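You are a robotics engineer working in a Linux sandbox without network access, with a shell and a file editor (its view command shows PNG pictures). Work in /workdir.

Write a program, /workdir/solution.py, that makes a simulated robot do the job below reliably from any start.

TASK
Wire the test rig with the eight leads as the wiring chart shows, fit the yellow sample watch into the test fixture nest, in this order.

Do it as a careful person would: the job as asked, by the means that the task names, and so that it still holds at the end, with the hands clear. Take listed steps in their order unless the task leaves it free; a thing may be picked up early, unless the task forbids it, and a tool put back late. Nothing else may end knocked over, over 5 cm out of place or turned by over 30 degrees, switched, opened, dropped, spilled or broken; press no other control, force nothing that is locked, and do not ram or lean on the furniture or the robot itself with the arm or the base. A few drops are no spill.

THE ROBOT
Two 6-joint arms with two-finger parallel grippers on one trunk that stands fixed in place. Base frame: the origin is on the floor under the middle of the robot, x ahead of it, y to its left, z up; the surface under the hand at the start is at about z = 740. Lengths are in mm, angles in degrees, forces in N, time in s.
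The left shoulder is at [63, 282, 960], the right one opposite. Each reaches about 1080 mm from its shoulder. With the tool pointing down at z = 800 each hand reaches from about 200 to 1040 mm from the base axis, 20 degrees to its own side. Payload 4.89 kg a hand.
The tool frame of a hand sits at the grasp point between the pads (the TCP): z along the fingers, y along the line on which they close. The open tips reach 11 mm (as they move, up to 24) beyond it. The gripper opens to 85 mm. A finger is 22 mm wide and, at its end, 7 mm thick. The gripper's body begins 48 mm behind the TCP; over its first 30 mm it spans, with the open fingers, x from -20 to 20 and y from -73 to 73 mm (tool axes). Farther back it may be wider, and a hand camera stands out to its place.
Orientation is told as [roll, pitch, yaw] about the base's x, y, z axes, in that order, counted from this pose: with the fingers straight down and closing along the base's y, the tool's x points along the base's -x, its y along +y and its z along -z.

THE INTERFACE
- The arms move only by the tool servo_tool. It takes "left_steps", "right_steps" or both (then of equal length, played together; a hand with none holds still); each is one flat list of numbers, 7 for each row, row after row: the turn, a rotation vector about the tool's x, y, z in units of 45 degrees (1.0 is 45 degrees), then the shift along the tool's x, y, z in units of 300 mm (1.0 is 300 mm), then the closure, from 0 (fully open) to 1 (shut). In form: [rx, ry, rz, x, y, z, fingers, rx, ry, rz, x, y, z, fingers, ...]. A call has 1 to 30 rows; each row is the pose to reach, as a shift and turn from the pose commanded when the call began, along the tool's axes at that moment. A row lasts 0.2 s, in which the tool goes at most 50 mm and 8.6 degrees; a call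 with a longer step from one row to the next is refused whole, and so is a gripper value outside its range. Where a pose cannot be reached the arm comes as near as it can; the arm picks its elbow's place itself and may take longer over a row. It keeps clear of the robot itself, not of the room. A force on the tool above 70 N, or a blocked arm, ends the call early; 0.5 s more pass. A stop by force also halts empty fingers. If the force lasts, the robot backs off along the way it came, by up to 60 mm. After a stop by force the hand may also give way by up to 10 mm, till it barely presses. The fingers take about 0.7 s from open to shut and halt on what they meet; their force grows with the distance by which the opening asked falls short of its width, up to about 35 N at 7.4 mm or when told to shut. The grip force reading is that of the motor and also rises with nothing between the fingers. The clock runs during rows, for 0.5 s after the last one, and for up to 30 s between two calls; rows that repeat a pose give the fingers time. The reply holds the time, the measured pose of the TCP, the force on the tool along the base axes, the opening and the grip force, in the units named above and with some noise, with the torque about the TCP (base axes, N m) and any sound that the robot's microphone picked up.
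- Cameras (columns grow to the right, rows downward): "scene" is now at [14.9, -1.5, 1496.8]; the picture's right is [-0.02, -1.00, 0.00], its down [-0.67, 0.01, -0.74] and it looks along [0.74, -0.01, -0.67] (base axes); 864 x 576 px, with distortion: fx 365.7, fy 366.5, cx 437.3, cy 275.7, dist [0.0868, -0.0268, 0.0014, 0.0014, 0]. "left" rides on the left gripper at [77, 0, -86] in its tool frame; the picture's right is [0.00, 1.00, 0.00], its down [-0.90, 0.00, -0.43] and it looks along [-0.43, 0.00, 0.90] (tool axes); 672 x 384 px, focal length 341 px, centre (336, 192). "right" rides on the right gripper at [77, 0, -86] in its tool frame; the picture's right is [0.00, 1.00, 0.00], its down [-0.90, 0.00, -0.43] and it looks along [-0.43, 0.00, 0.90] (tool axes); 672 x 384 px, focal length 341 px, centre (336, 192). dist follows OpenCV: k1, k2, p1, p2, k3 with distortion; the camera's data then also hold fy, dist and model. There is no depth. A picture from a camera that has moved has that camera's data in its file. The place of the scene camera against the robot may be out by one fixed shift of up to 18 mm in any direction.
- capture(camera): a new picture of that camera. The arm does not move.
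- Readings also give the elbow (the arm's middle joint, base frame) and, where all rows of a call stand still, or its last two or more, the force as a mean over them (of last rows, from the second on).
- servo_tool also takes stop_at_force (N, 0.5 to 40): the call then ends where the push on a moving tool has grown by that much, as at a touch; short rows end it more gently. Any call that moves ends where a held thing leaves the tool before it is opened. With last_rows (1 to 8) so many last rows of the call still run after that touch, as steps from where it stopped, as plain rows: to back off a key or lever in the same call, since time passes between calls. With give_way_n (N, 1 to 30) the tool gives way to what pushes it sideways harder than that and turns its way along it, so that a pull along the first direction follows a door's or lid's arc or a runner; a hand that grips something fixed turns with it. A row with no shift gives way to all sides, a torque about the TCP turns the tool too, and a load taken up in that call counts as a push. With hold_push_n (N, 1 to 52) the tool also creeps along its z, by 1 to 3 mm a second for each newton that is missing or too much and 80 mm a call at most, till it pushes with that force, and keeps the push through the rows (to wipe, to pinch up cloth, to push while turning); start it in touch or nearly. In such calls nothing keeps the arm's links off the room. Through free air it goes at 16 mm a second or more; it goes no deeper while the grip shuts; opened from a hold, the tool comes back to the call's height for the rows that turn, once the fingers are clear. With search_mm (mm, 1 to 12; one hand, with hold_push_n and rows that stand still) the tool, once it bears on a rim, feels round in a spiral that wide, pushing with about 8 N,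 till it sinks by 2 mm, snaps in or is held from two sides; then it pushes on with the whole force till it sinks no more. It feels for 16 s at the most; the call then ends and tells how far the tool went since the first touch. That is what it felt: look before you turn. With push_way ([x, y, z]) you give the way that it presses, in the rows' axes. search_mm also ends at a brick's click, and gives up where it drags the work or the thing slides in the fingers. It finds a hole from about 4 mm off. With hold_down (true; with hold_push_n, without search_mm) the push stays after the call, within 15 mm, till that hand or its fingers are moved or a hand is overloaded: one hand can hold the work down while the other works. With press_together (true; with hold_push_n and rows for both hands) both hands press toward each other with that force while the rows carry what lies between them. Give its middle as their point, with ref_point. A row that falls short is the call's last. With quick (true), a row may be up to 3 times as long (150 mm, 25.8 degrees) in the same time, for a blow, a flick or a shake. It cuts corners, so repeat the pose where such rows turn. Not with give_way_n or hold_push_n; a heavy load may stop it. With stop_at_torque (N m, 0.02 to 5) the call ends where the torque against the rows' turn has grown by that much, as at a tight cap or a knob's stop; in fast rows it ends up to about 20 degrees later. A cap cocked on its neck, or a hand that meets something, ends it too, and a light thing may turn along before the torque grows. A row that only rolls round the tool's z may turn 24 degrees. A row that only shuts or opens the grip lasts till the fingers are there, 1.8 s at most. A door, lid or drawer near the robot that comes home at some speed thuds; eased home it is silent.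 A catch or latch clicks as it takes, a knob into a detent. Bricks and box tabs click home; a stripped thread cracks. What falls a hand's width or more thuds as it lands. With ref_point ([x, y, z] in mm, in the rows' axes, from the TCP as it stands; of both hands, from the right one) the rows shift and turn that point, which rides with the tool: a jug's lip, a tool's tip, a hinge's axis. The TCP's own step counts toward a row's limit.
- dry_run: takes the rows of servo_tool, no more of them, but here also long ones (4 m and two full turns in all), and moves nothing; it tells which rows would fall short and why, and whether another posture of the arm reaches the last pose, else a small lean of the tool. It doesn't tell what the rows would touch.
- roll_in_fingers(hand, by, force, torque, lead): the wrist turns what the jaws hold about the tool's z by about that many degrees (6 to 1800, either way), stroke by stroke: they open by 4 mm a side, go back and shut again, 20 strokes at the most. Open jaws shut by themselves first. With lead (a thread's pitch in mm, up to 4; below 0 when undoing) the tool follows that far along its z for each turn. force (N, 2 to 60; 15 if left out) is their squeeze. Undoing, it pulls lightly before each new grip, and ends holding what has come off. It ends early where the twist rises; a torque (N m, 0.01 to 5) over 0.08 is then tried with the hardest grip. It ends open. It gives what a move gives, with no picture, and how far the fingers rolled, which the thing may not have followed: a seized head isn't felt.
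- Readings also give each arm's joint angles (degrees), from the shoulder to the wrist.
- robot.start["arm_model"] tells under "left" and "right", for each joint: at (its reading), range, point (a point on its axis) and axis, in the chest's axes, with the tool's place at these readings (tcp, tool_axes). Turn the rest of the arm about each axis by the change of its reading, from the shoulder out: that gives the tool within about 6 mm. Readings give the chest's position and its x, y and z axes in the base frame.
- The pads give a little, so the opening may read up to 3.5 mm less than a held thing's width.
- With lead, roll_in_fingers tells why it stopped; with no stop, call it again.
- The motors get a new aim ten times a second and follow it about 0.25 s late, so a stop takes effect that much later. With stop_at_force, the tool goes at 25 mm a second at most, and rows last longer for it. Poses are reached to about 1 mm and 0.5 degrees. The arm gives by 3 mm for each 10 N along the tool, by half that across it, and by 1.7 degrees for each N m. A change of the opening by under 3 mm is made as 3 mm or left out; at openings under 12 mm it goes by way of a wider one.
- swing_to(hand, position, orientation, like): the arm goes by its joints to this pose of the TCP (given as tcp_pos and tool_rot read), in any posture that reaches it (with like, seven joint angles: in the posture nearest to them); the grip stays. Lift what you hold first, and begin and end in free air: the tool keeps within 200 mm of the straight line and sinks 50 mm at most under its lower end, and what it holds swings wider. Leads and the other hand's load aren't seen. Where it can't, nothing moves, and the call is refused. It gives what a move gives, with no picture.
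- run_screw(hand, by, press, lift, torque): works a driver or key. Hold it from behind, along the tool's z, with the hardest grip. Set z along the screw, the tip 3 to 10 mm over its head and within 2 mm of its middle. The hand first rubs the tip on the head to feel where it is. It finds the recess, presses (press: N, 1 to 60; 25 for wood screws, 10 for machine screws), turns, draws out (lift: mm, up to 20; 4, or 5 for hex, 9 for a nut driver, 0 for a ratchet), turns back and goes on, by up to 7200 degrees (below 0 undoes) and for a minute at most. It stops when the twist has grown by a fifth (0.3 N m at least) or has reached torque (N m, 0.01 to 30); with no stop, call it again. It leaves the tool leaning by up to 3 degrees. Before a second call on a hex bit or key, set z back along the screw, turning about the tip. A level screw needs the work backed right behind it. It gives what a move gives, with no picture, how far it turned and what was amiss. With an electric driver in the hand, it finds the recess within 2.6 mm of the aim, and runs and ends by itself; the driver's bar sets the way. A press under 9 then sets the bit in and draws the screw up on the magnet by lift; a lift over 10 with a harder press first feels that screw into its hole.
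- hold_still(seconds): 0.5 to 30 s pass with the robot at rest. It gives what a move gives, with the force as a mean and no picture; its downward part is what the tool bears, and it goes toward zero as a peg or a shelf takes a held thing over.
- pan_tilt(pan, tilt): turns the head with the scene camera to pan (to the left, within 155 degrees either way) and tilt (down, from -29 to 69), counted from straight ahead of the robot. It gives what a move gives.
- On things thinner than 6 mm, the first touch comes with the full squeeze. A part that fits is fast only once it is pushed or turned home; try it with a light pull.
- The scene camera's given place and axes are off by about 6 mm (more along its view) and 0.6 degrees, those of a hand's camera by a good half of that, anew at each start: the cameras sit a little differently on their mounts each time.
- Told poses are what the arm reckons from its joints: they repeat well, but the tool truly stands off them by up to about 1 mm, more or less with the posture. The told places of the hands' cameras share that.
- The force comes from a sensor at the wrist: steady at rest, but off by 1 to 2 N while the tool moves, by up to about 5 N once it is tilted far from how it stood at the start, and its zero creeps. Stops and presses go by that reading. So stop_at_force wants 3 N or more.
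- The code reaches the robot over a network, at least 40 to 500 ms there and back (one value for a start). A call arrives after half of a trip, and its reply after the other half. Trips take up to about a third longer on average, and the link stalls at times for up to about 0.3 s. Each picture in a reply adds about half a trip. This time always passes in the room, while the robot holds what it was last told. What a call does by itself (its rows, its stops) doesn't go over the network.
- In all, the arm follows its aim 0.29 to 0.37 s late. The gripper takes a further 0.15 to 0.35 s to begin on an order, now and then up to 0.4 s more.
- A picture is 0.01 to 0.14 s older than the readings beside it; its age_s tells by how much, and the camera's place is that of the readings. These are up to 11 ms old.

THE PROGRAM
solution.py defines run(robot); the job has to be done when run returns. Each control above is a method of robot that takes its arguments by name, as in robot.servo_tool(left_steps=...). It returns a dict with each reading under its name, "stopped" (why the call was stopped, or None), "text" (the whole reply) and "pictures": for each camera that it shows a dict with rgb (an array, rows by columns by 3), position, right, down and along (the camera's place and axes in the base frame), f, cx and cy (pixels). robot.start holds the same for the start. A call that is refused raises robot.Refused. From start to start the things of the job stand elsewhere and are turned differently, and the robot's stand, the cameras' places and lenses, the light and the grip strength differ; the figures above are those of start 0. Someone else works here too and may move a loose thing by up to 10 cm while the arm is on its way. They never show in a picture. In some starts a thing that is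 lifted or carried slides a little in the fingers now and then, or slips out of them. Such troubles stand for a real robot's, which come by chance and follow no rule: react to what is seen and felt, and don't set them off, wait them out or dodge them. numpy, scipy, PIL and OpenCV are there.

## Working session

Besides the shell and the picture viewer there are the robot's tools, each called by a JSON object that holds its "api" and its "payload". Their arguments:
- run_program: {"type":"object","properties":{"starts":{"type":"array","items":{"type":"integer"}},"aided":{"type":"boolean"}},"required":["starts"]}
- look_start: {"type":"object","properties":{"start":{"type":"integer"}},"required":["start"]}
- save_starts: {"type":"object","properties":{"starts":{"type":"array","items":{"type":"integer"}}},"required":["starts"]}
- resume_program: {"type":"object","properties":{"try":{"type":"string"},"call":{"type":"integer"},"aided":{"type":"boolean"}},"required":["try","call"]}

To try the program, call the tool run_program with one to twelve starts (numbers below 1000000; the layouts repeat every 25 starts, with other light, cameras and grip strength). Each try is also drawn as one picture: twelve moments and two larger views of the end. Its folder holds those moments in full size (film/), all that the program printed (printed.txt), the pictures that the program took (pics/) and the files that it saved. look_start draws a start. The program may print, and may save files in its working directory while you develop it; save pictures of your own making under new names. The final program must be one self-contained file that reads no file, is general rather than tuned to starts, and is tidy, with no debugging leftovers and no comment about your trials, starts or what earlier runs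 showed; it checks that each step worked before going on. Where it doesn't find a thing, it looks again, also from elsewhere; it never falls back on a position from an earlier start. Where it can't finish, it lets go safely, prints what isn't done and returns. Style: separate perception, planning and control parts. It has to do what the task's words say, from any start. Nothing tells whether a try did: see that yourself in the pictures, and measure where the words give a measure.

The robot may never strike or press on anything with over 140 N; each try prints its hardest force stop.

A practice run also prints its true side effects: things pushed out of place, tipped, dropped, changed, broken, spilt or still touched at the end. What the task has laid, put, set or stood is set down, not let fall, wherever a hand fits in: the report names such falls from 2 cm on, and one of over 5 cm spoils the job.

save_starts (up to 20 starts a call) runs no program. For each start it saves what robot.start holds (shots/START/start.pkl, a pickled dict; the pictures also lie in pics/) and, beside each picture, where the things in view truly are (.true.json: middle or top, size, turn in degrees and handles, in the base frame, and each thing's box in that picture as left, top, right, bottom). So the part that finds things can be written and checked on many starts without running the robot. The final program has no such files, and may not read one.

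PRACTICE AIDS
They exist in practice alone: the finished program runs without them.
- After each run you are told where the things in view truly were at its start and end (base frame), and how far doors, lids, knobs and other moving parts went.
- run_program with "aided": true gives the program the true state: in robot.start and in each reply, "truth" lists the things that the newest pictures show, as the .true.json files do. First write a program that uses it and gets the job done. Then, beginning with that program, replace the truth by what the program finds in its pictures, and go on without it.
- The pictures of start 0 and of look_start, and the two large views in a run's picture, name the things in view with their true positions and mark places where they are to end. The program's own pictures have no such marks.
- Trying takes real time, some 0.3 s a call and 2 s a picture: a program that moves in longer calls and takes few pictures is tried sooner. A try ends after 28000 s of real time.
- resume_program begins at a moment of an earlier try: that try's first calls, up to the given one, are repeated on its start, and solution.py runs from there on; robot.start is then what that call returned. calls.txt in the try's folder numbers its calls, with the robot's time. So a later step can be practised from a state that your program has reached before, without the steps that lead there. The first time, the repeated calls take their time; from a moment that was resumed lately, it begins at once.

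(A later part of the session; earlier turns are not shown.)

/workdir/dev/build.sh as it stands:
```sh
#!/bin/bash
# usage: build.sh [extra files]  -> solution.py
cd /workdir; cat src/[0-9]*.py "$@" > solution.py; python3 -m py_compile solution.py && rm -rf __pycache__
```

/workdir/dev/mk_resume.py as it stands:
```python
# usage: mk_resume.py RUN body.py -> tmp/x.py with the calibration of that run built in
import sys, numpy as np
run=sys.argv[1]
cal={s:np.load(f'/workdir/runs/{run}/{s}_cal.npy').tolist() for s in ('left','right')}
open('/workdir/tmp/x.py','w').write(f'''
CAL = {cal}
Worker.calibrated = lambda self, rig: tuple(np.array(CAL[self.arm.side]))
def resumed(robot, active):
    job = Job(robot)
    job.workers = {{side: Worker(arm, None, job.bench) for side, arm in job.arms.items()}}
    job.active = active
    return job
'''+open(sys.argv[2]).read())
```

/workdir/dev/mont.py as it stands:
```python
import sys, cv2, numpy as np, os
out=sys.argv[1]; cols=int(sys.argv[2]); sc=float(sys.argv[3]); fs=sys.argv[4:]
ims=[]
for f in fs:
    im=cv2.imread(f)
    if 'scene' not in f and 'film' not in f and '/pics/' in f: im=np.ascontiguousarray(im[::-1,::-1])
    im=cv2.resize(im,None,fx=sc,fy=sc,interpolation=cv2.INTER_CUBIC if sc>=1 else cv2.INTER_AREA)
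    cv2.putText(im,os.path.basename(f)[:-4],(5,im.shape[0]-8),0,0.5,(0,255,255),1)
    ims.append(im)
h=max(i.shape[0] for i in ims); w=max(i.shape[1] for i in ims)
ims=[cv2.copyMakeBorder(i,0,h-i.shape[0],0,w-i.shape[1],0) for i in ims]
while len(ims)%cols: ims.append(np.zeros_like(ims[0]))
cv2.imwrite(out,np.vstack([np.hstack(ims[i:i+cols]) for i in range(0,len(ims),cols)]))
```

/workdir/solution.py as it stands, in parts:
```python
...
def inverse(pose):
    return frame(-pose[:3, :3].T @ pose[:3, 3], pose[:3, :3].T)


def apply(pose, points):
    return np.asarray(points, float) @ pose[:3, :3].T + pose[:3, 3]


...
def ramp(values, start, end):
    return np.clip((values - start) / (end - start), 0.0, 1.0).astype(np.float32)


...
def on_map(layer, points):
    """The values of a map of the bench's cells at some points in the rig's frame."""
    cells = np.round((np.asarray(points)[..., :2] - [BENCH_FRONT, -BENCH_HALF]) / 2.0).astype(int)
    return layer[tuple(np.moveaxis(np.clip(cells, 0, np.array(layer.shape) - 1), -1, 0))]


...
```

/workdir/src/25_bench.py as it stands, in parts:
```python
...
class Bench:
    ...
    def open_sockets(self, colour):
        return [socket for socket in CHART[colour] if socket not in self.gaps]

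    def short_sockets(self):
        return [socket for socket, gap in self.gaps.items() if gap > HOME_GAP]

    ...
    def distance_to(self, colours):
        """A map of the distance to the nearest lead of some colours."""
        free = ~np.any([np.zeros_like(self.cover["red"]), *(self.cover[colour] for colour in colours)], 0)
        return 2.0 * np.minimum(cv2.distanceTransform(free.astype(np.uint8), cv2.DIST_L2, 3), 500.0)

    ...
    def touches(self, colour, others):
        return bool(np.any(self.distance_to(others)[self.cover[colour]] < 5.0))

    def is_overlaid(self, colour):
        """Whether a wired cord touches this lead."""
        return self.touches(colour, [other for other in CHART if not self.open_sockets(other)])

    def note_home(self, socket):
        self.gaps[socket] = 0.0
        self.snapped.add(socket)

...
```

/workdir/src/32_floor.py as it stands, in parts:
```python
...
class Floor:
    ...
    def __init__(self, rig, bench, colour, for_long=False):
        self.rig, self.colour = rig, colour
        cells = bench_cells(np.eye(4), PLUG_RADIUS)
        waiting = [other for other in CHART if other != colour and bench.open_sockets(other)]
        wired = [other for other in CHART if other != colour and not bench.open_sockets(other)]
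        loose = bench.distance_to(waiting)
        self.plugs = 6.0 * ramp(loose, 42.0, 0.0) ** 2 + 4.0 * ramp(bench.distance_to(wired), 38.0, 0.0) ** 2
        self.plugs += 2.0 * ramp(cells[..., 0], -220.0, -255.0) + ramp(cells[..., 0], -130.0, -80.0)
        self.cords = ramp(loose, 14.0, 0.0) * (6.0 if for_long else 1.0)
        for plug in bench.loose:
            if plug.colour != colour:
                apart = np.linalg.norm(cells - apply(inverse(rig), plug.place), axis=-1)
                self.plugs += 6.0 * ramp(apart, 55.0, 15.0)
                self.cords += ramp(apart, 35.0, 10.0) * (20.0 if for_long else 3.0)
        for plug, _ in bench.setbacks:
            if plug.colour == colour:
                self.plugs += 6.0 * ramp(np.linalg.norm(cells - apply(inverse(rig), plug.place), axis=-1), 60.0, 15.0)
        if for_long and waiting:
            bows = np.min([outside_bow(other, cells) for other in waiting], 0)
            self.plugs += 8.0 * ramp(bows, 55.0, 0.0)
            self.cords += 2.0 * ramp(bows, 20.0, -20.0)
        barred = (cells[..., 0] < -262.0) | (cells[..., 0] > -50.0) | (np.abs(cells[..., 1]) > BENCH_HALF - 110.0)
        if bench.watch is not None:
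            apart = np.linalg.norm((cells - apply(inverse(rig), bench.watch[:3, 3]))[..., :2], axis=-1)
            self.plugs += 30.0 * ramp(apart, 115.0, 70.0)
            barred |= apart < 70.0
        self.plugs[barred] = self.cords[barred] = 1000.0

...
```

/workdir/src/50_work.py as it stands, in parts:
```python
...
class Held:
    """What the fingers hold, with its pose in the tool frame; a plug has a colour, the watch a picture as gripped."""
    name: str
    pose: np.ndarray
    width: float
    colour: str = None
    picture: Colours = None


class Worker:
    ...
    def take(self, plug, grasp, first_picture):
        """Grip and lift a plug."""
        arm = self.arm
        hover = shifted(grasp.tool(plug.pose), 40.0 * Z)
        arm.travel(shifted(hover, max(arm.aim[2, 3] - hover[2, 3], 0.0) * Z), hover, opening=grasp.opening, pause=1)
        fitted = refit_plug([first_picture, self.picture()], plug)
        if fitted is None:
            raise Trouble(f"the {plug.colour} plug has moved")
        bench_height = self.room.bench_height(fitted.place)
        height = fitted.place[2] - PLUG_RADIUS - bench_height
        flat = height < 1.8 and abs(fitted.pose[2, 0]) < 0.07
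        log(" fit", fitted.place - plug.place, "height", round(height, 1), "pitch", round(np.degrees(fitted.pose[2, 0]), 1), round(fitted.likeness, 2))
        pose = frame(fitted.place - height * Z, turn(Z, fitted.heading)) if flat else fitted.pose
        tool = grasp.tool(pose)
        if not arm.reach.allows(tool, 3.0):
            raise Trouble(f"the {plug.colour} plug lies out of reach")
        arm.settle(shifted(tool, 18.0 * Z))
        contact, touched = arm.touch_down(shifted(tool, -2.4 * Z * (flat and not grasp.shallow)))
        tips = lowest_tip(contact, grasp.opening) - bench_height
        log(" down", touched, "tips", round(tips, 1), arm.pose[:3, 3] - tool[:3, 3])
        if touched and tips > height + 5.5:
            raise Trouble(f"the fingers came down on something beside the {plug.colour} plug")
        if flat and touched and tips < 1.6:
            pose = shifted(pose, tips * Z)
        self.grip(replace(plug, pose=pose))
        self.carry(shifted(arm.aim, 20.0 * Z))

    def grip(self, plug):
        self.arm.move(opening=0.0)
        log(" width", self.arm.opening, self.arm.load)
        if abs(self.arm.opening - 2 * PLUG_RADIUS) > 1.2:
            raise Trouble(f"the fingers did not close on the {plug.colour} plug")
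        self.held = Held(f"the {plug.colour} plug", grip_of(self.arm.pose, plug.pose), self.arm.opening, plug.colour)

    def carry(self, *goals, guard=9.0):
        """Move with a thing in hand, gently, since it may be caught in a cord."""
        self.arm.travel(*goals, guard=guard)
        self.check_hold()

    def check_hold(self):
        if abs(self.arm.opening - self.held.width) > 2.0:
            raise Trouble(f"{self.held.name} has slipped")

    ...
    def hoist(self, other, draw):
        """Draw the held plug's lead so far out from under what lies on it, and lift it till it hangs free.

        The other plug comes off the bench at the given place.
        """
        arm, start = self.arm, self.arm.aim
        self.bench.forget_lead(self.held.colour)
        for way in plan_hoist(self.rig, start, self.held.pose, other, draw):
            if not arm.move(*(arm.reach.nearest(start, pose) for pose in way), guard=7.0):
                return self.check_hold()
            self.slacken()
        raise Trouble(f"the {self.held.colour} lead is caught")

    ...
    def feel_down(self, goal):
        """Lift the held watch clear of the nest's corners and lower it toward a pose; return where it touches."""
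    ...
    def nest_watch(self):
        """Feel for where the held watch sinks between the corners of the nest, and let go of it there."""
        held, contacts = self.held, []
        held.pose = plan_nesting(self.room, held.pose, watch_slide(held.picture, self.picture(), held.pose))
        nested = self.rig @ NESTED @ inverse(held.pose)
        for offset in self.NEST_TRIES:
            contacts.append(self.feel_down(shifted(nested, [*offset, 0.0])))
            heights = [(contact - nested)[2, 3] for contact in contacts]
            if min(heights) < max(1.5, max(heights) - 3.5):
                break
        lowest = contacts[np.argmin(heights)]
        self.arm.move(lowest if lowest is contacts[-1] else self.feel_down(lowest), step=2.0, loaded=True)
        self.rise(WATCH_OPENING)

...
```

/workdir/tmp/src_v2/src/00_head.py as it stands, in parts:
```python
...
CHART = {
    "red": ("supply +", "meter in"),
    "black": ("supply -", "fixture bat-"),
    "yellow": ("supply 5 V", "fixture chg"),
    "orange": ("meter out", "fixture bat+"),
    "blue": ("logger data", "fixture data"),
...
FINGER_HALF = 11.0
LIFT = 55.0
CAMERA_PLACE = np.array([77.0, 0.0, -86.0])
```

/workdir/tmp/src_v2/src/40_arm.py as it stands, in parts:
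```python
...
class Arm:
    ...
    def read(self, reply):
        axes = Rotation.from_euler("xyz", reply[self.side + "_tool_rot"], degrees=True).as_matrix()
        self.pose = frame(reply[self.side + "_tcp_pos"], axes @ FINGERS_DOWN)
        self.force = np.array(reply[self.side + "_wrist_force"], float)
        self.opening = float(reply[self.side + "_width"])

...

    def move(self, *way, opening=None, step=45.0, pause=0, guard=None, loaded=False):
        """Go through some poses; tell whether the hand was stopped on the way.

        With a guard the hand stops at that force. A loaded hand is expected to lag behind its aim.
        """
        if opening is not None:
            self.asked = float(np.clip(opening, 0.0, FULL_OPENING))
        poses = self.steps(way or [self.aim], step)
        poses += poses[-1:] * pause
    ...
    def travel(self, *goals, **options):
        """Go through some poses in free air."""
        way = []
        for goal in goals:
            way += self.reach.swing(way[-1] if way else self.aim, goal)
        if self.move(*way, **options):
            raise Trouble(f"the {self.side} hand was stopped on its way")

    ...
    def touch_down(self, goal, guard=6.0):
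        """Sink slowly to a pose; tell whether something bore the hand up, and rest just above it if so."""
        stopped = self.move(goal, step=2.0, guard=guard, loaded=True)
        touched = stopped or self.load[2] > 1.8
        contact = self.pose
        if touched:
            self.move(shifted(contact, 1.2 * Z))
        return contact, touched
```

```bash
cd /workdir; cp tmp/final_v2.py solution.py; python3 dev/mont.py tmp/m.png 3 0.8 $(ls runs/042_start5001/pics/*right.png | tail -2) $(ls runs/039_start5001/pics/*right.png | tail -1)
```

```text
(no output)
```

View /workdir/tmp/m.png

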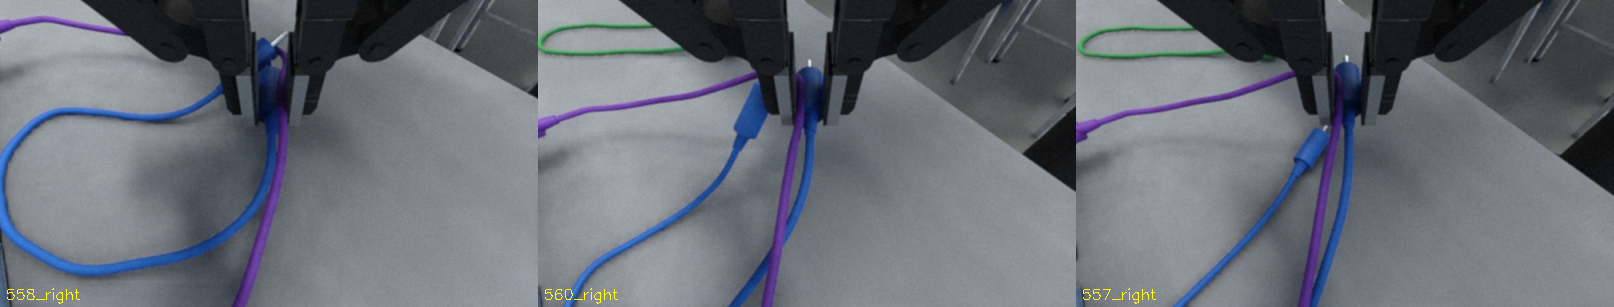

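```bash
cd /workdir; cat > tmp/body.py <<'E'
def run(robot):
    print(robot.start["stopped"])
    print(" | ".join(l for l in robot.start["text"].splitlines() if not l.startswith(("right", "chest", "head")))[:900])
    robot.capture(camera="left")
E
python3 dev/mk_resume.py 036_start5001 tmp/body.py && ./dev/build.sh tmp/x.py; grep -h " push" runs/03[35]*/log.txt | python3 -c "
import sys,re,numpy as np
F=[np.linalg.norm([float(x) for x in re.search(r'load \[([^\]]*)',l)[1].split()]) for l in sys.stdin]
print(len(F),np.percentile(F,[50,90,99]).round(),np.sort(F)[-10:].round())"
```

```text
821 [23. 29. 32.] [32. 32. 32. 32. 32. 33. 34. 34. 35. 36.]
```

{"api": "resume_program", "payload": {"try": "036_start5001", "call": 405}}

```text
start 5001: the program ran to its end; ended at 1018 s after 1 calls; force stops 0; side effects: ts black lead b is still touched; picture: runs/043_start5001/film.png
truly, at the start (base frame, mm): red lead middle [769.0, 302.0, 743.0]; red plug middle [677.0, 341.0, 747.0], turned -115.0 degrees; red plug middle [658.0, 301.0, 747.0], turned -115.0 degrees; black lead middle [844.0, 143.0, 743.0]; black plug middle [745.0, 169.0, 747.0], turned -79.0 degrees; black plug middle [753.0, 126.0, 747.0], turned -79.0 degrees; yellow lead middle [858.0, 403.0, 743.0]; yellow plug middle [786.0, 368.0, 747.0], turned -89.0 degrees; yellow plug middle [787.0, 324.0, 747.0], turned -89.0 degrees; orange lead middle [833.0, 243.0, 744.0]; orange plug middle [728.0, 265.0, 747.0], turned -72.0 degrees; orange plug middle [741.0, 223.0, 747.0], turned -72.0 degrees; blue lead middle [826.0, -151.0, 743.0]; blue plug middle [716.0, -128.0, 747.0], turned -83.0 degrees; blue plug middle [721.0, -172.0, 747.0], turned -83.0 degrees; white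 lead middle [844.0, 2.0, 744.0]
truly, at the end (base frame, mm): red lead middle [788.0, 385.0, 753.0]; red plug middle [886.0, 321.0, 770.0], turned 89.0 degrees; red plug middle [886.0, 472.0, 770.0], turned 90.0 degrees; black lead middle [750.0, 346.0, 749.0]; black plug middle [705.0, 170.0, 747.0], turned -8.0 degrees; black plug middle [886.0, 430.0, 770.0], turned 90.0 degrees; yellow lead middle [811.0, 253.0, 758.0]; yellow plug middle [886.0, 127.0, 770.0], turned 90.0 degrees; yellow plug middle [886.0, 388.0, 770.0], turned 90.0 degrees; orange lead middle [791.0, 271.0, 753.0]; orange plug middle [886.0, 211.0, 770.0], turned 90.0 degrees; orange plug middle [886.0, 279.0, 770.0], turned 90.0 degrees; blue lead middle [847.0, -136.0, 743.0]; blue plug middle [763.0, -119.0, 747.0], turned -40.0 degrees; blue plug middle [757.0, -145.0, 747.0], turned -83.0 degrees; white lead middle [598.0, -379.0, 674.0]
None
time: 1017.8 | left_tcp_pos: [881.6, 430.1, 789.1] | left_tool_rot: [0.4, -8.4, -0.4] | left_wrist_force: [-23.1, 0.6, -0.1] | left_wrist_torque: [0.03, 0.33, 0.04] | left_width: 13.5 | left_grasp_force: 38.1 | left_joint angles: [-10.4, 53.1, 0.0, 67.8, 129.3, 88.8, -10.8] | left_elbow: [395.9, 475.1, 1214.8] | left joints allow a turn about the tool's z of: [160.0, -180.0]
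```

```bash
cd /workdir; cp tmp/final_v2.py solution.py; diff <(awk '{print $1,$2-t,$4; t=$2}' runs/036_start5001/calls.txt | head -504) <(awk '{print $1,$2-t,$4; t=$2}' runs/041_start5001/calls.txt | head -504) | wc -l; paste <(head -504 runs/036_start5001/calls.txt) <(head -504 runs/041_start5001/calls.txt) <(head -504 runs/039_start5001/calls.txt) | awk '{a=$2-t; b=$6-u; c=$10-v; t=$2; u=$6; v=$10; if ((a-b)^2>0.06 || (a-c)^2>0.06) print $1,a,b,c}' | head -30; wc -l runs/041_start5001/calls.txt
```

```text
316
264 13.3 13 13.3
407 1.3 1.7 1.3
439 1.3 1.7 1.3
460 2.5 2.2 2.5
484 1.7 2.1 1.7
501 2.9 2.4 2.9
506 runs/041_start5001/calls.txt
```

```bash
cd /workdir; python3 - <<'E'
def sub(p,*pairs):
    s=open(p).read()
    for a,b in pairs:
        assert s.count(a)==1,(p,a)
        s=s.replace(a,b)
    open(p,'w').write(s)
sub('src/00_head.py',('LIFT = 55.0\n','LIFT = 55.0\nSTRIDE, CREEP = 45.0, 2.0  # how far the tool goes in one row\n'))
sub('src/40_arm.py',('opening=None, step=45.0,','opening=None, step=STRIDE,'),('self.move(goal, step=2.0, guard=guard','self.move(goal, step=CREEP, guard=guard'))
sub('src/25_bench.py',('''    def is_overlaid(self, colour):
        """Whether a wired cord touches this lead."""
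        return self.touches(colour, [other for other in CHART if not self.open_sockets(other)])
''','''    def is_overlaid(self, colour):
        """Whether a wired cord touches this lead."""
        return self.touches(colour, self.wired_leads())

    def is_by_wired_cord(self, plug, rig):
        return bool(on_map(self.distance_to(self.wired_leads()), apply(inverse(rig), plug.place)) < 18.0)
'''),('''    def short_sockets(self):''','''    def wired_leads(self):
        return [colour for colour in CHART if not self.open_sockets(colour)]

    def short_sockets(self):'''))
sub('src/32_floor.py',('''        wired = [other for other in CHART if other != colour and not bench.open_sockets(other)]
        loose = bench.distance_to(waiting)
        self.plugs = 6.0 * ramp(loose, 42.0, 0.0) ** 2 + 4.0 * ramp(bench.distance_to(wired), 38.0, 0.0) ** 2
''','''        loose, wired = bench.distance_to(waiting), bench.distance_to(bench.wired_leads())
        self.plugs = 6.0 * ramp(loose, 42.0, 0.0) ** 2 + 4.0 * ramp(wired, 38.0, 0.0) ** 2
'''))
sub('src/50_work.py',('    picture: Colours = None\n','    picture: Colours = None\n    step: float = STRIDE\n'),
('''        """Grip and lift a plug."""''','''        """Grip and lift a plug; slowly where a wired cord may come along and go taut."""'''),
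('''        self.grip(replace(plug, pose=pose))
''','''        self.grip(replace(plug, pose=pose))
        if self.bench.is_by_wired_cord(plug, self.rig):
            self.held.step = CREEP
'''),
('self.arm.travel(*goals, guard=guard)','self.arm.travel(*goals, step=self.held.step, guard=guard)'),
('''for pose in way), guard=7.0):
                return self.check_hold()''','''for pose in way), step=self.held.step, guard=7.0):
                self.held.step = STRIDE
                return self.check_hold()'''),
('self.feel_down(lowest), step=2.0,','self.feel_down(lowest), step=CREEP,'))
E
python3 dev/final.py; cp solution.py tmp/final_v3.py; python3 -c "import solution; print('imports')"; diff tmp/final_v2.py solution.py | grep -c '^[<>]'
```

```text
2213 lines []
imports
39
```

{"api": "run_program", "payload": {"starts": [6001,6003,6004,6007,6010,6012,6017,6019,6020,6021,6023,6024]}}

```text
start 6001: the program ran to its end; ended at 1972 s after 731 calls; force stops 0; side effects: none; picture: runs/044_start6001/film.png
truly, at the start (base frame, mm): red lead middle [769.0, 302.0, 743.0]; red plug middle [677.0, 341.0, 747.0], turned -115.0 degrees; red plug middle [658.0, 301.0, 747.0], turned -115.0 degrees; black lead middle [844.0, 143.0, 743.0]; black plug middle [745.0, 169.0, 747.0], turned -79.0 degrees; black plug middle [753.0, 126.0, 747.0], turned -79.0 degrees; yellow lead middle [858.0, 403.0, 743.0]; yellow plug middle [786.0, 368.0, 747.0], turned -89.0 degrees; yellow plug middle [787.0, 324.0, 747.0], turned -89.0 degrees; orange lead middle [833.0, 243.0, 744.0]; orange plug middle [728.0, 265.0, 747.0], turned -72.0 degrees; orange plug middle [741.0, 223.0, 747.0], turned -72.0 degrees; blue lead middle [826.0, -151.0, 743.0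]; blue plug middle [716.0, -128.0, 747.0], turned -83.0 degrees; blue plug middle [721.0, -172.0, 747.0], turned -83.0 degrees; white lead middle [844.0, 2.0, 744.0]
truly, at the end (base frame, mm): red lead middle [787.0, 387.0, 754.0]; red plug middle [886.0, 321.0, 770.0], turned 90.0 degrees; red plug middle [886.0, 472.0, 770.0], turned 90.0 degrees; black lead middle [807.0, 303.0, 759.0]; black plug middle [886.0, 169.0, 770.0], turned 90.0 degrees; black plug middle [886.0, 430.0, 770.0], turned 90.0 degrees; yellow lead middle [810.0, 254.0, 755.0]; yellow plug middle [886.0, 127.0, 770.0], turned 89.0 degrees; yellow plug middle [886.0, 388.0, 770.0], turned 90.0 degrees; orange lead middle [789.0, 268.0, 754.0]; orange plug middle [886.0, 211.0, 770.0], turned 90.0 degrees; orange plug middle [886.0, 279.0, 770.0], turned 91.0 degrees; blue lead middle [793.0, -6.0, 753.0]; blue plug middle [888.0, -109.0, 770.0], turned 90.0 degrees; blue plug middle [888.0, 85.0, 770.0], turned 91.0 degrees; white lead middle [795.0, -65.0, 752.0]
All eight leads are wired and the watch is in its nest.

start 6003: the program ran to its end; ended at 1653 s after 669 calls; force stops 0; side effects: none; picture: runs/044_start6003/film.png
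truly, at the start (base frame, mm): red lead middle [861.0, 259.0, 758.0]; red plug middle [781.0, 212.0, 747.0], turned -67.0 degrees; red plug middle [798.0, 172.0, 747.0], turned -67.0 degrees; black lead middle [865.0, -16.0, 751.0]; black plug middle [784.0, -18.0, 747.0], turned -70.0 degrees; black plug middle [799.0, -60.0, 747.0], turned -70.0 degrees; yellow lead middle [800.0, 300.0, 743.0]; yellow plug middle [691.0, 306.0, 747.0], turned -82.0 degrees; yellow plug middle [697.0, 263.0, 747.0], turned -82.0 degrees; orange lead middle [825.0, 120.0, 743.0]; orange plug middle [724.0, 79.0, 747.0], turned -56.0 degrees; orange plug middle [748.0, 43.0, 747.0], turned -56.0 degrees; blue lead middle [778.0, -372.0, 743.0]; blue plug middle [696.0, -297.0, 747.0], turned -121.0 degrees; blue plug middle [673.0, -335.0, 747.0], turned -121.0 degrees; white lead middle [779.0, -71.0, 743.0]
truly, at the end (base frame, mm): red lead middle [804.0, 215.0, 766.0]; red plug middle [886.0, 171.0, 770.0], turned 90.0 degrees; red plug middle [886.0, 322.0, 770.0], turned 90.0 degrees; black lead middle [808.0, 154.0, 762.0]; black plug middle [886.0, 19.0, 770.0], turned 89.0 degrees; black plug middle [886.0, 280.0, 770.0], turned 91.0 degrees; yellow lead middle [808.0, 106.0, 758.0]; yellow plug middle [886.0, -23.0, 770.0], turned 90.0 degrees; yellow plug middle [886.0, 238.0, 770.0], turned 90.0 degrees; orange lead middle [782.0, 101.0, 752.0]; orange plug middle [886.0, 61.0, 770.0], turned 90.0 degrees; orange plug middle [886.0, 129.0, 770.0], turned 90.0 degrees; blue lead middle [791.0, -163.0, 756.0]; blue plug middle [888.0, -259.0, 770.0], turned 90.0 degrees; blue plug middle [888.0, -65.0, 770.0], turned 90.0 degrees; white lead middle [792.0, -204.0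, 754.0]
All eight leads are wired and the watch is in its nest.

start 6004: the program ran to its end; ended at 1668 s after 699 calls; force stops 0; side effects: none; picture: runs/044_start6004/film.png
truly, at the start (base frame, mm): red lead middle [851.0, 233.0, 743.0]; red plug middle [758.0, 261.0, 747.0], turned -88.0 degrees; red plug middle [759.0, 217.0, 747.0], turned -88.0 degrees; black lead middle [805.0, 91.0, 743.0]; black plug middle [702.0, 58.0, 747.0], turned -61.0 degrees; black plug middle [723.0, 19.0, 747.0], turned -61.0 degrees; yellow lead middle [840.0, 330.0, 743.0]; yellow plug middle [753.0, 347.0, 747.0], turned -106.0 degrees; yellow plug middle [741.0, 304.0, 747.0], turned -106.0 degrees; orange lead middle [849.0, 157.0, 746.0]; orange plug middle [757.0, 185.0, 747.0], turned -94.0 degrees; orange plug middle [754.0, 141.0, 747.0], turned -94.0 degrees; blue lead middle [870.0, -277.0, 776.0]; blue plug middle [788.0, -236.0, 747.0], turned -103.0 degrees; blue plug middle [777.0, -279.0, 747.0], turned -103.0 degrees; white lead middle [814.0, -57.0, 743.0]
truly, at the end (base frame, mm): red lead middle [793.0, 300.0, 752.0]; red plug middle [886.0, 221.0, 770.0], turned 90.0 degrees; red plug middle [886.0, 372.0, 770.0], turned 90.0 degrees; black lead middle [808.0, 199.0, 754.0]; black plug middle [886.0, 69.0, 770.0], turned 89.0 degrees; black plug middle [886.0, 330.0, 770.0], turned 91.0 degrees; yellow lead middle [815.0, 152.0, 753.0]; yellow plug middle [886.0, 27.0, 770.0], turned 89.0 degrees; yellow plug middle [886.0, 288.0, 770.0], turned 90.0 degrees; orange lead middle [791.0, 134.0, 755.0]; orange plug middle [886.0, 111.0, 770.0], turned 90.0 degrees; orange plug middle [886.0, 179.0, 770.0], turned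 90.0 degrees; blue lead middle [796.0, -112.0, 751.0]; blue plug middle [888.0, -209.0, 770.0], turned 90.0 degrees; blue plug middle [888.0, -15.0, 770.0], turned 90.0 degrees; white lead middle [791.0, -153.0, 758.0]
All eight leads are wired and the watch is in its nest.

start 6007: the program ran to its end; ended at 1622 s after 656 calls; force stops 0; side effects: none; picture: runs/044_start6007/film.png
truly, at the start (base frame, mm): red lead middle [844.0, 171.0, 743.0]; red plug middle [748.0, 189.0, 747.0], turned -94.0 degrees; red plug middle [744.0, 145.0, 747.0], turned -94.0 degrees; black lead middle [840.0, 7.0, 744.0]; black plug middle [737.0, 10.0, 747.0], turned -80.0 degrees; black plug middle [745.0, -33.0, 747.0], turned -80.0 degrees; yellow lead middle [791.0, 325.0, 743.0]; yellow plug middle [682.0, 306.0, 747.0], turned -63.0 degrees; yellow plug middle [702.0, 267.0, 747.0], turned -63.0 degrees; orange lead middle [759.0, 16.0, 743.0]; orange plug middle [651.0, 28.0, 747.0], turned -85.0 degrees; orange plug middle [655.0, -16.0, 747.0], turned -85.0 degrees; blue lead middle [870.0, -314.0, 743.0]; blue plug middle [806.0, -359.0, 747.0], turned -81.0 degrees; blue plug middle [813.0, -403.0, 747.0], turned -81.0 degrees; white lead middle [820.0, -157.0, 743.0]
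truly, at the end (base frame, mm): red lead middle [790.0, 241.0, 753.0]; red plug middle [886.0, 171.0, 770.0], turned 90.0 degrees; red plug middle [886.0, 322.0, 770.0], turned 91.0 degrees; black lead middle [808.0, 151.0, 753.0]; black plug middle [886.0, 19.0, 770.0], turned 90.0 degrees; black plug middle [886.0, 280.0, 770.0], turned 91.0 degrees; yellow lead middle [808.0, 109.0, 755.0]; yellow plug middle [886.0, -23.0, 770.0], turned 89.0 degrees; yellow plug middle [886.0, 238.0, 770.0], turned 90.0 degrees; orange lead middle [782.0, 92.0, 754.0]; orange plug middle [886.0, 61.0, 770.0], turned 90.0 degrees; orange plug middle [886.0, 129.0, 770.0], turned 90.0 degrees; blue lead middle [797.0, -178.0, 754.0]; blue plug middle [888.0, -259.0, 770.0], turned 89.0 degrees; blue plug middle [888.0, -65.0, 770.0], turned 90.0 degrees; white lead middle [792.0, -205.0, 754.0]
All eight leads are wired and the watch is in its nest.

start 6010: the program ran to its end; ended at 1593 s after 714 calls; force stops 0; side effects: none; picture: runs/044_start6010/film.png
truly, at the start (base frame, mm): red lead middle [852.0, 185.0, 743.0]; red plug middle [764.0, 224.0, 747.0], turned -98.0 degrees; red plug middle [757.0, 180.0, 747.0], turned -98.0 degrees; black lead middle [801.0, -34.0, 744.0]; black plug middle [699.0, -13.0, 747.0], turned -90.0 degrees; black plug middle [690.0, -54.0, 747.0], turned -91.0 degrees; yellow lead middle [786.0, 305.0, 743.0]; yellow plug middle [686.0, 349.0, 747.0], turned -72.0 degrees; yellow plug middle [700.0, 307.0, 747.0], turned -72.0 degrees; orange lead middle [793.0, 11.0, 744.0]; orange plug middle [726.0, 99.0, 747.0], turned -131.0 degrees; orange plug middle [701.0, 65.0, 747.0], turned -128.0 degrees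; blue lead middle [854.0, -316.0, 743.0]; blue plug middle [767.0, -299.0, 747.0], turned -101.0 degrees; blue plug middle [758.0, -342.0, 747.0], turned -101.0 degrees; white lead middle [859.0, -117.0, 747.0]
truly, at the end (base frame, mm): red lead middle [793.0, 244.0, 752.0]; red plug middle [886.0, 171.0, 770.0], turned 90.0 degrees; red plug middle [886.0, 322.0, 770.0], turned 90.0 degrees; black lead middle [635.0, 94.0, 746.0]; black plug middle [665.0, -1.0, 747.0], turned -179.0 degrees; black plug middle [651.0, -17.0, 747.0], turned -162.0 degrees; yellow lead middle [812.0, 113.0, 759.0]; yellow plug middle [886.0, -23.0, 770.0], turned 90.0 degrees; yellow plug middle [886.0, 238.0, 770.0], turned 90.0 degrees; orange lead middle [782.0, 87.0, 753.0]; orange plug middle [886.0, 61.0, 770.0], turned 91.0 degrees; orange plug middle [886.0, 129.0, 770.0], turned 90.0 degrees; blue lead middle [798.0, -166.0, 752.0]; blue plug middle [888.0, -259.0, 770.0], turned 90.0 degrees; blue plug middle [888.0, -65.0, 770.0], turned 90.0 degrees; white lead middle [800.0, -201.0, 751.0]
Not done: the black lead is not home in supply -; the black lead is not home in fixture bat-; the watch is not in its nest

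start 6012: the program ran to its end; ended at 1730 s after 703 calls; force stops 0; side effects: none; picture: runs/044_start6012/film.png
truly, at the start (base frame, mm): red lead middle [858.0, 248.0, 776.0]; red plug middle [765.0, 274.0, 747.0], turned -88.0 degrees; red plug middle [770.0, 239.0, 747.0], turned -89.0 degrees; black lead middle [783.0, 88.0, 743.0]; black plug middle [674.0, 96.0, 747.0], turned -83.0 degrees; black plug middle [680.0, 53.0, 747.0], turned -83.0 degrees; yellow lead middle [784.0, 317.0, 743.0]; yellow plug middle [689.0, 371.0, 747.0], turned -108.0 degrees; yellow plug middle [675.0, 329.0, 747.0], turned -108.0 degrees; orange lead middle [842.0, 177.0, 743.0]; orange plug middle [740.0, 169.0, 747.0], turned -71.0 degrees; orange plug middle [755.0, 127.0, 747.0], turned -71.0 degrees; blue lead middle [853.0, -199.0, 743.0]; blue plug middle [761.0, -169.0, 747.0], turned -65.0 degrees; blue plug middle [780.0, -209.0, 747.0], turned -65.0 degrees; white lead middle [770.0, -52.0, 743.0]
truly, at the end (base frame, mm): red lead middle [789.0, 349.0, 752.0]; red plug middle [886.0, 271.0, 770.0], turned 90.0 degrees; red plug middle [886.0, 422.0, 770.0], turned 91.0 degrees; black lead middle [807.0, 250.0, 759.0]; black plug middle [886.0, 119.0, 770.0], turned 90.0 degrees; black plug middle [886.0, 380.0, 770.0], turned 91.0 degrees; yellow lead middle [807.0, 207.0, 754.0]; yellow plug middle [886.0, 77.0, 770.0], turned 89.0 degrees; yellow plug middle [886.0, 337.0, 770.0], turned 92.0 degrees; orange lead middle [788.0, 198.0, 753.0]; orange plug middle [886.0, 161.0, 770.0], turned 90.0 degrees; orange plug middle [886.0, 229.0, 770.0], turned 90.0 degrees; blue lead middle [800.0, -47.0, 752.0]; blue plug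 middle [888.0, -159.0, 770.0], turned 90.0 degrees; blue plug middle [888.0, 35.0, 770.0], turned 90.0 degrees; white lead middle [791.0, -103.0, 755.0]
All eight leads are wired and the watch is in its nest.

start 6017: the program ran to its end; ended at 1621 s after 670 calls; force stops 0; side effects: none; picture: runs/044_start6017/film.png
truly, at the start (base frame, mm): red lead middle [854.0, 156.0, 743.0]; red plug middle [778.0, 133.0, 747.0], turned -96.0 degrees; red plug middle [773.0, 89.0, 747.0], turned -96.0 degrees; black lead middle [843.0, 40.0, 743.0]; black plug middle [741.0, 38.0, 747.0], turned -56.0 degrees; black plug middle [766.0, 2.0, 747.0], turned -56.0 degrees; yellow lead middle [856.0, 315.0, 743.0]; yellow plug middle [766.0, 312.0, 747.0], turned -76.0 degrees; yellow plug middle [777.0, 269.0, 747.0], turned -76.0 degrees; orange lead middle [763.0, 68.0, 749.0]; orange plug middle [664.0, 106.0, 747.0], turned -103.0 degrees; orange plug middle [654.0, 64.0, 747.0], turned -103.0 degrees; blue lead middle [783.0, -235.0, 745.0]; blue plug middle [670.0, -253.0, 747.0], turned -71.0 degrees; blue plug middle [691.0, -293.0, 747.0], turned -71.0 degrees; white lead middle [827.0, -73.0, 743.0]
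truly, at the end (base frame, mm): red lead middle [793.0, 275.0, 752.0]; red plug middle [886.0, 221.0, 770.0], turned 90.0 degrees; red plug middle [886.0, 372.0, 770.0], turned 90.0 degrees; black lead middle [809.0, 205.0, 756.0]; black plug middle [886.0, 69.0, 770.0], turned 89.0 degrees; black plug middle [886.0, 330.0, 770.0], turned 90.0 degrees; yellow lead middle [812.0, 158.0, 758.0]; yellow plug middle [886.0, 27.0, 770.0], turned 90.0 degrees; yellow plug middle [886.0, 288.0, 770.0], turned 90.0 degrees; orange lead middle [782.0, 145.0, 756.0]; orange plug middle [886.0, 111.0, 770.0], turned 90.0 degrees; orange plug middle [886.0, 179.0, 770.0], turned 90.0 degrees; blue lead middle [792.0, -111.0, 755.0]; blue plug middle [888.0, -209.0, 770.0], turned 90.0 degrees; blue plug middle [888.0, -15.0, 770.0], turned 90.0 degrees; white lead middle [793.0, -160.0, 752.0]
All eight leads are wired and the watch is in its nest.

start 6019: the program ran to its end; ended at 1772 s after 715 calls; force stops 0; side effects: none; picture: runs/044_start6019/film.png
truly, at the start (base frame, mm): red lead middle [790.0, 216.0, 743.0]; red plug middle [682.0, 229.0, 747.0], turned -85.0 degrees; red plug middle [686.0, 185.0, 747.0], turned -85.0 degrees; black lead middle [858.0, 48.0, 777.0]; black plug middle [760.0, 65.0, 747.0], turned -82.0 degrees; black plug middle [766.0, 22.0, 747.0], turned -82.0 degrees; yellow lead middle [764.0, 332.0, 743.0]; yellow plug middle [656.0, 313.0, 747.0], turned -69.0 degrees; yellow plug middle [672.0, 272.0, 747.0], turned -69.0 degrees; orange lead middle [777.0, 63.0, 743.0]; orange plug middle [678.0, 110.0, 747.0], turned -104.0 degrees; orange plug middle [668.0, 67.0, 747.0], turned -104.0 degrees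; blue lead middle [789.0, -258.0, 743.0]; blue plug middle [686.0, -216.0, 747.0], turned -101.0 degrees; blue plug middle [678.0, -260.0, 747.0], turned -101.0 degrees; white lead middle [837.0, -70.0, 748.0]
truly, at the end (base frame, mm): red lead middle [786.0, 294.0, 755.0]; red plug middle [886.0, 221.0, 770.0], turned 90.0 degrees; red plug middle [886.0, 372.0, 770.0], turned 90.0 degrees; black lead middle [809.0, 202.0, 752.0]; black plug middle [886.0, 69.0, 770.0], turned 90.0 degrees; black plug middle [886.0, 330.0, 770.0], turned 91.0 degrees; yellow lead middle [808.0, 158.0, 758.0]; yellow plug middle [886.0, 27.0, 770.0], turned 90.0 degrees; yellow plug middle [886.0, 288.0, 770.0], turned 90.0 degrees; orange lead middle [782.0, 149.0, 753.0]; orange plug middle [886.0, 111.0, 770.0], turned 90.0 degrees; orange plug middle [886.0, 179.0, 770.0], turned 90.0 degrees; blue lead middle [792.0, -110.0, 753.0]; blue plug middle [888.0, -209.0, 770.0], turned 90.0 degrees; blue plug middle [888.0, -15.0, 770.0], turned 90.0 degrees; white lead middle [821.0, -153.0, 756.0]
All eight leads are wired and the watch is in its nest.

start 6020: the program ran to its end; ended at 2054 s after 721 calls; force stops 0; side effects: none; picture: runs/044_start6020/film.png
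truly, at the start (base frame, mm): red lead middle [847.0, 225.0, 743.0]; red plug middle [775.0, 286.0, 747.0], turned -88.0 degrees; red plug middle [776.0, 242.0, 747.0], turned -88.0 degrees; black lead middle [837.0, 60.0, 744.0]; black plug middle [747.0, 126.0, 747.0], turned -91.0 degrees; black plug middle [745.0, 79.0, 747.0], turned -91.0 degrees; yellow lead middle [796.0, 319.0, 743.0]; yellow plug middle [700.0, 370.0, 747.0], turned -106.0 degrees; yellow plug middle [687.0, 328.0, 747.0], turned -106.0 degrees; orange lead middle [757.0, 67.0, 743.0]; orange plug middle [650.0, 87.0, 747.0], turned -89.0 degrees; orange plug middle [650.0, 43.0, 747.0], turned -89.0 degrees; blue lead middle [834.0, -267.0, 743.0]; blue plug middle [741.0, -234.0, 747.0], turned -112.0 degrees; blue plug middle [724.0, -275.0, 747.0], turned -112.0 degrees; white lead middle [849.0, -59.0, 743.0]
truly, at the end (base frame, mm): red lead middle [809.0, 317.0, 754.0]; red plug middle [886.0, 221.0, 770.0], turned 90.0 degrees; red plug middle [886.0, 372.0, 770.0], turned 91.0 degrees; black lead middle [809.0, 203.0, 753.0]; black plug middle [886.0, 69.0, 770.0], turned 90.0 degrees; black plug middle [886.0, 330.0, 770.0], turned 90.0 degrees; yellow lead middle [808.0, 158.0, 754.0]; yellow plug middle [886.0, 27.0, 770.0], turned 90.0 degrees; yellow plug middle [886.0, 288.0, 770.0], turned 90.0 degrees; orange lead middle [782.0, 140.0, 753.0]; orange plug middle [886.0, 111.0, 770.0], turned 90.0 degrees; orange plug middle [886.0, 179.0, 770.0], turned 90.0 degrees; blue lead middle [793.0, -121.0, 753.0]; blue plug middle [888.0, -209.0, 770.0], turned 90.0 degrees; blue plug middle [888.0, -15.0, 770.0], turned 90.0 degrees; white lead middle [806.0, -147.0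, 752.0]
All eight leads are wired and the watch is in its nest.

start 6021: the program ran to its end; ended at 2223 s after 777 calls; force stops 0; side effects: none; picture: runs/044_start6021/film.png
truly, at the start (base frame, mm): red lead middle [788.0, 210.0, 743.0]; red plug middle [706.0, 281.0, 747.0], turned -116.0 degrees; red plug middle [684.0, 242.0, 747.0], turned -117.0 degrees; black lead middle [885.0, 144.0, 777.0]; black plug middle [804.0, 121.0, 747.0], turned -78.0 degrees; black plug middle [816.0, 77.0, 747.0], turned -76.0 degrees; yellow lead middle [832.0, 385.0, 743.0]; yellow plug middle [729.0, 421.0, 747.0], turned -88.0 degrees; yellow plug middle [731.0, 377.0, 747.0], turned -88.0 degrees; orange lead middle [825.0, 181.0, 744.0]; orange plug middle [718.0, 186.0, 747.0], turned -82.0 degrees; orange plug middle [722.0, 140.0, 747.0], turned -81.0 degrees; blue lead middle [784.0, -241.0, 743.0]; blue plug middle [687.0, -190.0, 747.0], turned -110.0 degrees; blue plug middle [672.0, -231.0, 747.0], turned -110.0 degrees; white lead middle [808.0, 60.0, 743.0]
truly, at the end (base frame, mm): red lead middle [787.0, 349.0, 754.0]; red plug middle [886.0, 271.0, 770.0], turned 90.0 degrees; red plug middle [886.0, 422.0, 770.0], turned 90.0 degrees; black lead middle [808.0, 247.0, 754.0]; black plug middle [886.0, 119.0, 770.0], turned 89.0 degrees; black plug middle [886.0, 380.0, 770.0], turned 90.0 degrees; yellow lead middle [808.0, 209.0, 752.0]; yellow plug middle [886.0, 77.0, 770.0], turned 89.0 degrees; yellow plug middle [886.0, 338.0, 770.0], turned 90.0 degrees; orange lead middle [781.0, 199.0, 754.0]; orange plug middle [886.0, 161.0, 770.0], turned 90.0 degrees; orange plug middle [886.0, 229.0, 770.0], turned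 90.0 degrees; blue lead middle [792.0, -62.0, 753.0]; blue plug middle [888.0, -159.0, 770.0], turned 90.0 degrees; blue plug middle [888.0, 35.0, 770.0], turned 90.0 degrees; white lead middle [792.0, -101.0, 752.0]
All eight leads are wired and the watch is in its nest.

start 6023: the program ran to its end; ended at 1995 s after 718 calls; force stops 0; side effects: none; picture: runs/044_start6023/film.png
truly, at the start (base frame, mm): red lead middle [863.0, 227.0, 743.0]; red plug middle [794.0, 237.0, 747.0], turned -111.0 degrees; red plug middle [778.0, 196.0, 747.0], turned -111.0 degrees; black lead middle [819.0, 44.0, 743.0]; black plug middle [715.0, 74.0, 747.0], turned -95.0 degrees; black plug middle [711.0, 30.0, 747.0], turned -95.0 degrees; yellow lead middle [772.0, 359.0, 743.0]; yellow plug middle [662.0, 363.0, 747.0], turned -77.0 degrees; yellow plug middle [672.0, 320.0, 747.0], turned -77.0 degrees; orange lead middle [768.0, 165.0, 743.0]; orange plug middle [662.0, 200.0, 747.0], turned -79.0 degrees; orange plug middle [670.0, 157.0, 747.0], turned -79.0 degrees; blue lead middle [870.0, -307.0, 784.0]; blue plug middle [785.0, -266.0, 747.0], turned -100.0 degrees; blue plug middle [778.0, -310.0, 747.0], turned -100.0 degrees; white lead middle [781.0, -30.0, 743.0]
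truly, at the end (base frame, mm): red lead middle [799.0, 279.0, 754.0]; red plug middle [886.0, 221.0, 770.0], turned 89.0 degrees; red plug middle [886.0, 372.0, 770.0], turned 90.0 degrees; black lead middle [808.0, 200.0, 754.0]; black plug middle [886.0, 69.0, 770.0], turned 90.0 degrees; black plug middle [886.0, 330.0, 770.0], turned 90.0 degrees; yellow lead middle [807.0, 157.0, 755.0]; yellow plug middle [886.0, 27.0, 770.0], turned 90.0 degrees; yellow plug middle [886.0, 288.0, 770.0], turned 91.0 degrees; orange lead middle [791.0, 175.0, 753.0]; orange plug middle [886.0, 111.0, 770.0], turned 90.0 degrees; orange plug middle [886.0, 179.0, 770.0], turned 89.0 degrees; blue lead middle [794.0, -107.0, 752.0]; blue plug middle [888.0, -209.0, 770.0], turned 90.0 degrees; blue plug middle [888.0, -15.0, 770.0], turned 90.0 degrees; white lead middle [792.0, -154.0, 752.0]
All eight leads are wired and the watch is in its nest.

start 6024: the program ran to its end; ended at 1729 s after 706 calls; force stops 0; side effects: none; picture: runs/044_start6024/film.png
truly, at the start (base frame, mm): red lead middle [856.0, 253.0, 750.0]; red plug middle [768.0, 281.0, 747.0], turned -93.0 degrees; red plug middle [766.0, 237.0, 747.0], turned -93.0 degrees; black lead middle [851.0, 38.0, 743.0]; black plug middle [753.0, 30.0, 747.0], turned -57.0 degrees; black plug middle [777.0, -7.0, 747.0], turned -57.0 degrees; yellow lead middle [771.0, 226.0, 743.0]; yellow plug middle [674.0, 276.0, 747.0], turned -106.0 degrees; yellow plug middle [662.0, 233.0, 747.0], turned -106.0 degrees; orange lead middle [772.0, 78.0, 743.0]; orange plug middle [680.0, 74.0, 747.0], turned -102.0 degrees; orange plug middle [671.0, 32.0, 747.0], turned -102.0 degrees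; blue lead middle [843.0, -273.0, 743.0]; blue plug middle [757.0, -230.0, 747.0], turned -108.0 degrees; blue plug middle [744.0, -272.0, 747.0], turned -108.0 degrees; white lead middle [851.0, -76.0, 744.0]
truly, at the end (base frame, mm): red lead middle [795.0, 296.0, 751.0]; red plug middle [886.0, 221.0, 770.0], turned 89.0 degrees; red plug middle [886.0, 372.0, 770.0], turned 90.0 degrees; black lead middle [810.0, 203.0, 755.0]; black plug middle [886.0, 69.0, 770.0], turned 90.0 degrees; black plug middle [886.0, 330.0, 770.0], turned 91.0 degrees; yellow lead middle [808.0, 157.0, 754.0]; yellow plug middle [886.0, 27.0, 770.0], turned 90.0 degrees; yellow plug middle [886.0, 288.0, 770.0], turned 90.0 degrees; orange lead middle [789.0, 116.0, 755.0]; orange plug middle [886.0, 111.0, 770.0], turned 90.0 degrees; orange plug middle [886.0, 179.0, 770.0], turned 90.0 degrees; blue lead middle [844.0, -93.0, 768.0]; blue plug middle [888.0, -15.0, 770.0], turned 90.0 degrees; blue plug middle [888.0, -209.0, 770.0], turned 90.0 degrees; white lead middle [801.0, -156.0, 750.0]
All eight leads are wired and the watch is in its nest.
```

```bash
cd /workdir && ls runs | tail -15 && cat runs/044_start6010/printed.txt | tail -40 && cat dev/verify.py
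```

```text
041_start5001
042_start5001
043_start5001
044_start6001
044_start6003
044_start6004
044_start6007
044_start6010
044_start6012
044_start6017
044_start6019
044_start6020
044_start6021
044_start6023
044_start6024
Not done: the black lead is not home in supply -; the black lead is not home in fixture bat-; the watch is not in its nest
exec(open('/workdir/dev/lib.py').read())
run=sys.argv[1]; charts=[]; strips=[]
for d in sorted(glob.glob(f'/workdir/runs/{run}_start*'),key=lambda d:int(d.split('start')[1])):
    name=os.path.basename(d); R=run_pics(name); s=d.split('start')[1]
    rig0=find_rig([load_view(f'{d}/pics/000_{side}.png') for side in ('left','right')])
    cal={}
    for side in ('left','right'):
        V=[load_view(f) for f in R if f.endswith(side+'.png')][:7]; cal[side]=calibrate(V,rig0)
    pickle.dump(cal,open(f'/workdir/tmp/cal_{name}.pkl','wb'))
    # the last ten survey pictures, laid on the plane of the sockets' axes
    S=[]
    for f in R[::-1]:
        side='left' if f.endswith('left.png') else 'right'; rig,mount=cal[side]; v=load_view(f,mount)
        local=inverse(rig)@v.tool
        if abs(local[0,3]+188)<4 and abs(local[2,3]-165)<4: S.append((v,rig))
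        if len(S)==10: break
    best=None
    for v,rig in S:
        cells=apply(rig,grid(np.arange(8,-52,-.6),np.arange(410,-370,-.5),[0.])[:,:,0])
        dist=np.where(v.sees(cells),np.linalg.norm(cells-v.eye,axis=-1),np.inf); im=v.sample(v.rgb,cells)
        if best is None: best,out=dist,im
        else: out[dist<best]=im[dist<best]; best=np.minimum(best,dist)
    out=np.ascontiguousarray(np.clip(out,0,255).astype(np.uint8)); cv2.putText(out,s,(2,92),0,.6,(0,255,255),2); strips.append(out)
    # the watch, from the last two pictures
    side='left' if R[-1].endswith('left.png') else 'right'; rig,mount=cal[side]
    P=[Colours(load_view(f,mount,45),rig) for f in R[-2:]]; w=place_watch(P,[find_watch(p,rig) for p in P])
    print(s,len(R),'pics; watch off nest',(inverse(rig@NESTED)@w)[:3,3].round(1),'heading',round(heading_of(w[:3,0])),'tilt',round(np.degrees(np.arccos(min(w[2,2],1)))))
head=np.full((22,strips[0].shape[1],3),255,np.uint8)
for k,y in SOCKETS.items(): cv2.putText(head,LEAD_OF[k],(int((410-y)*2)-26,16),0,.5,(0,0,0),1)
save('/workdir/tmp/strips.png',np.vstack([head,*strips]))
```

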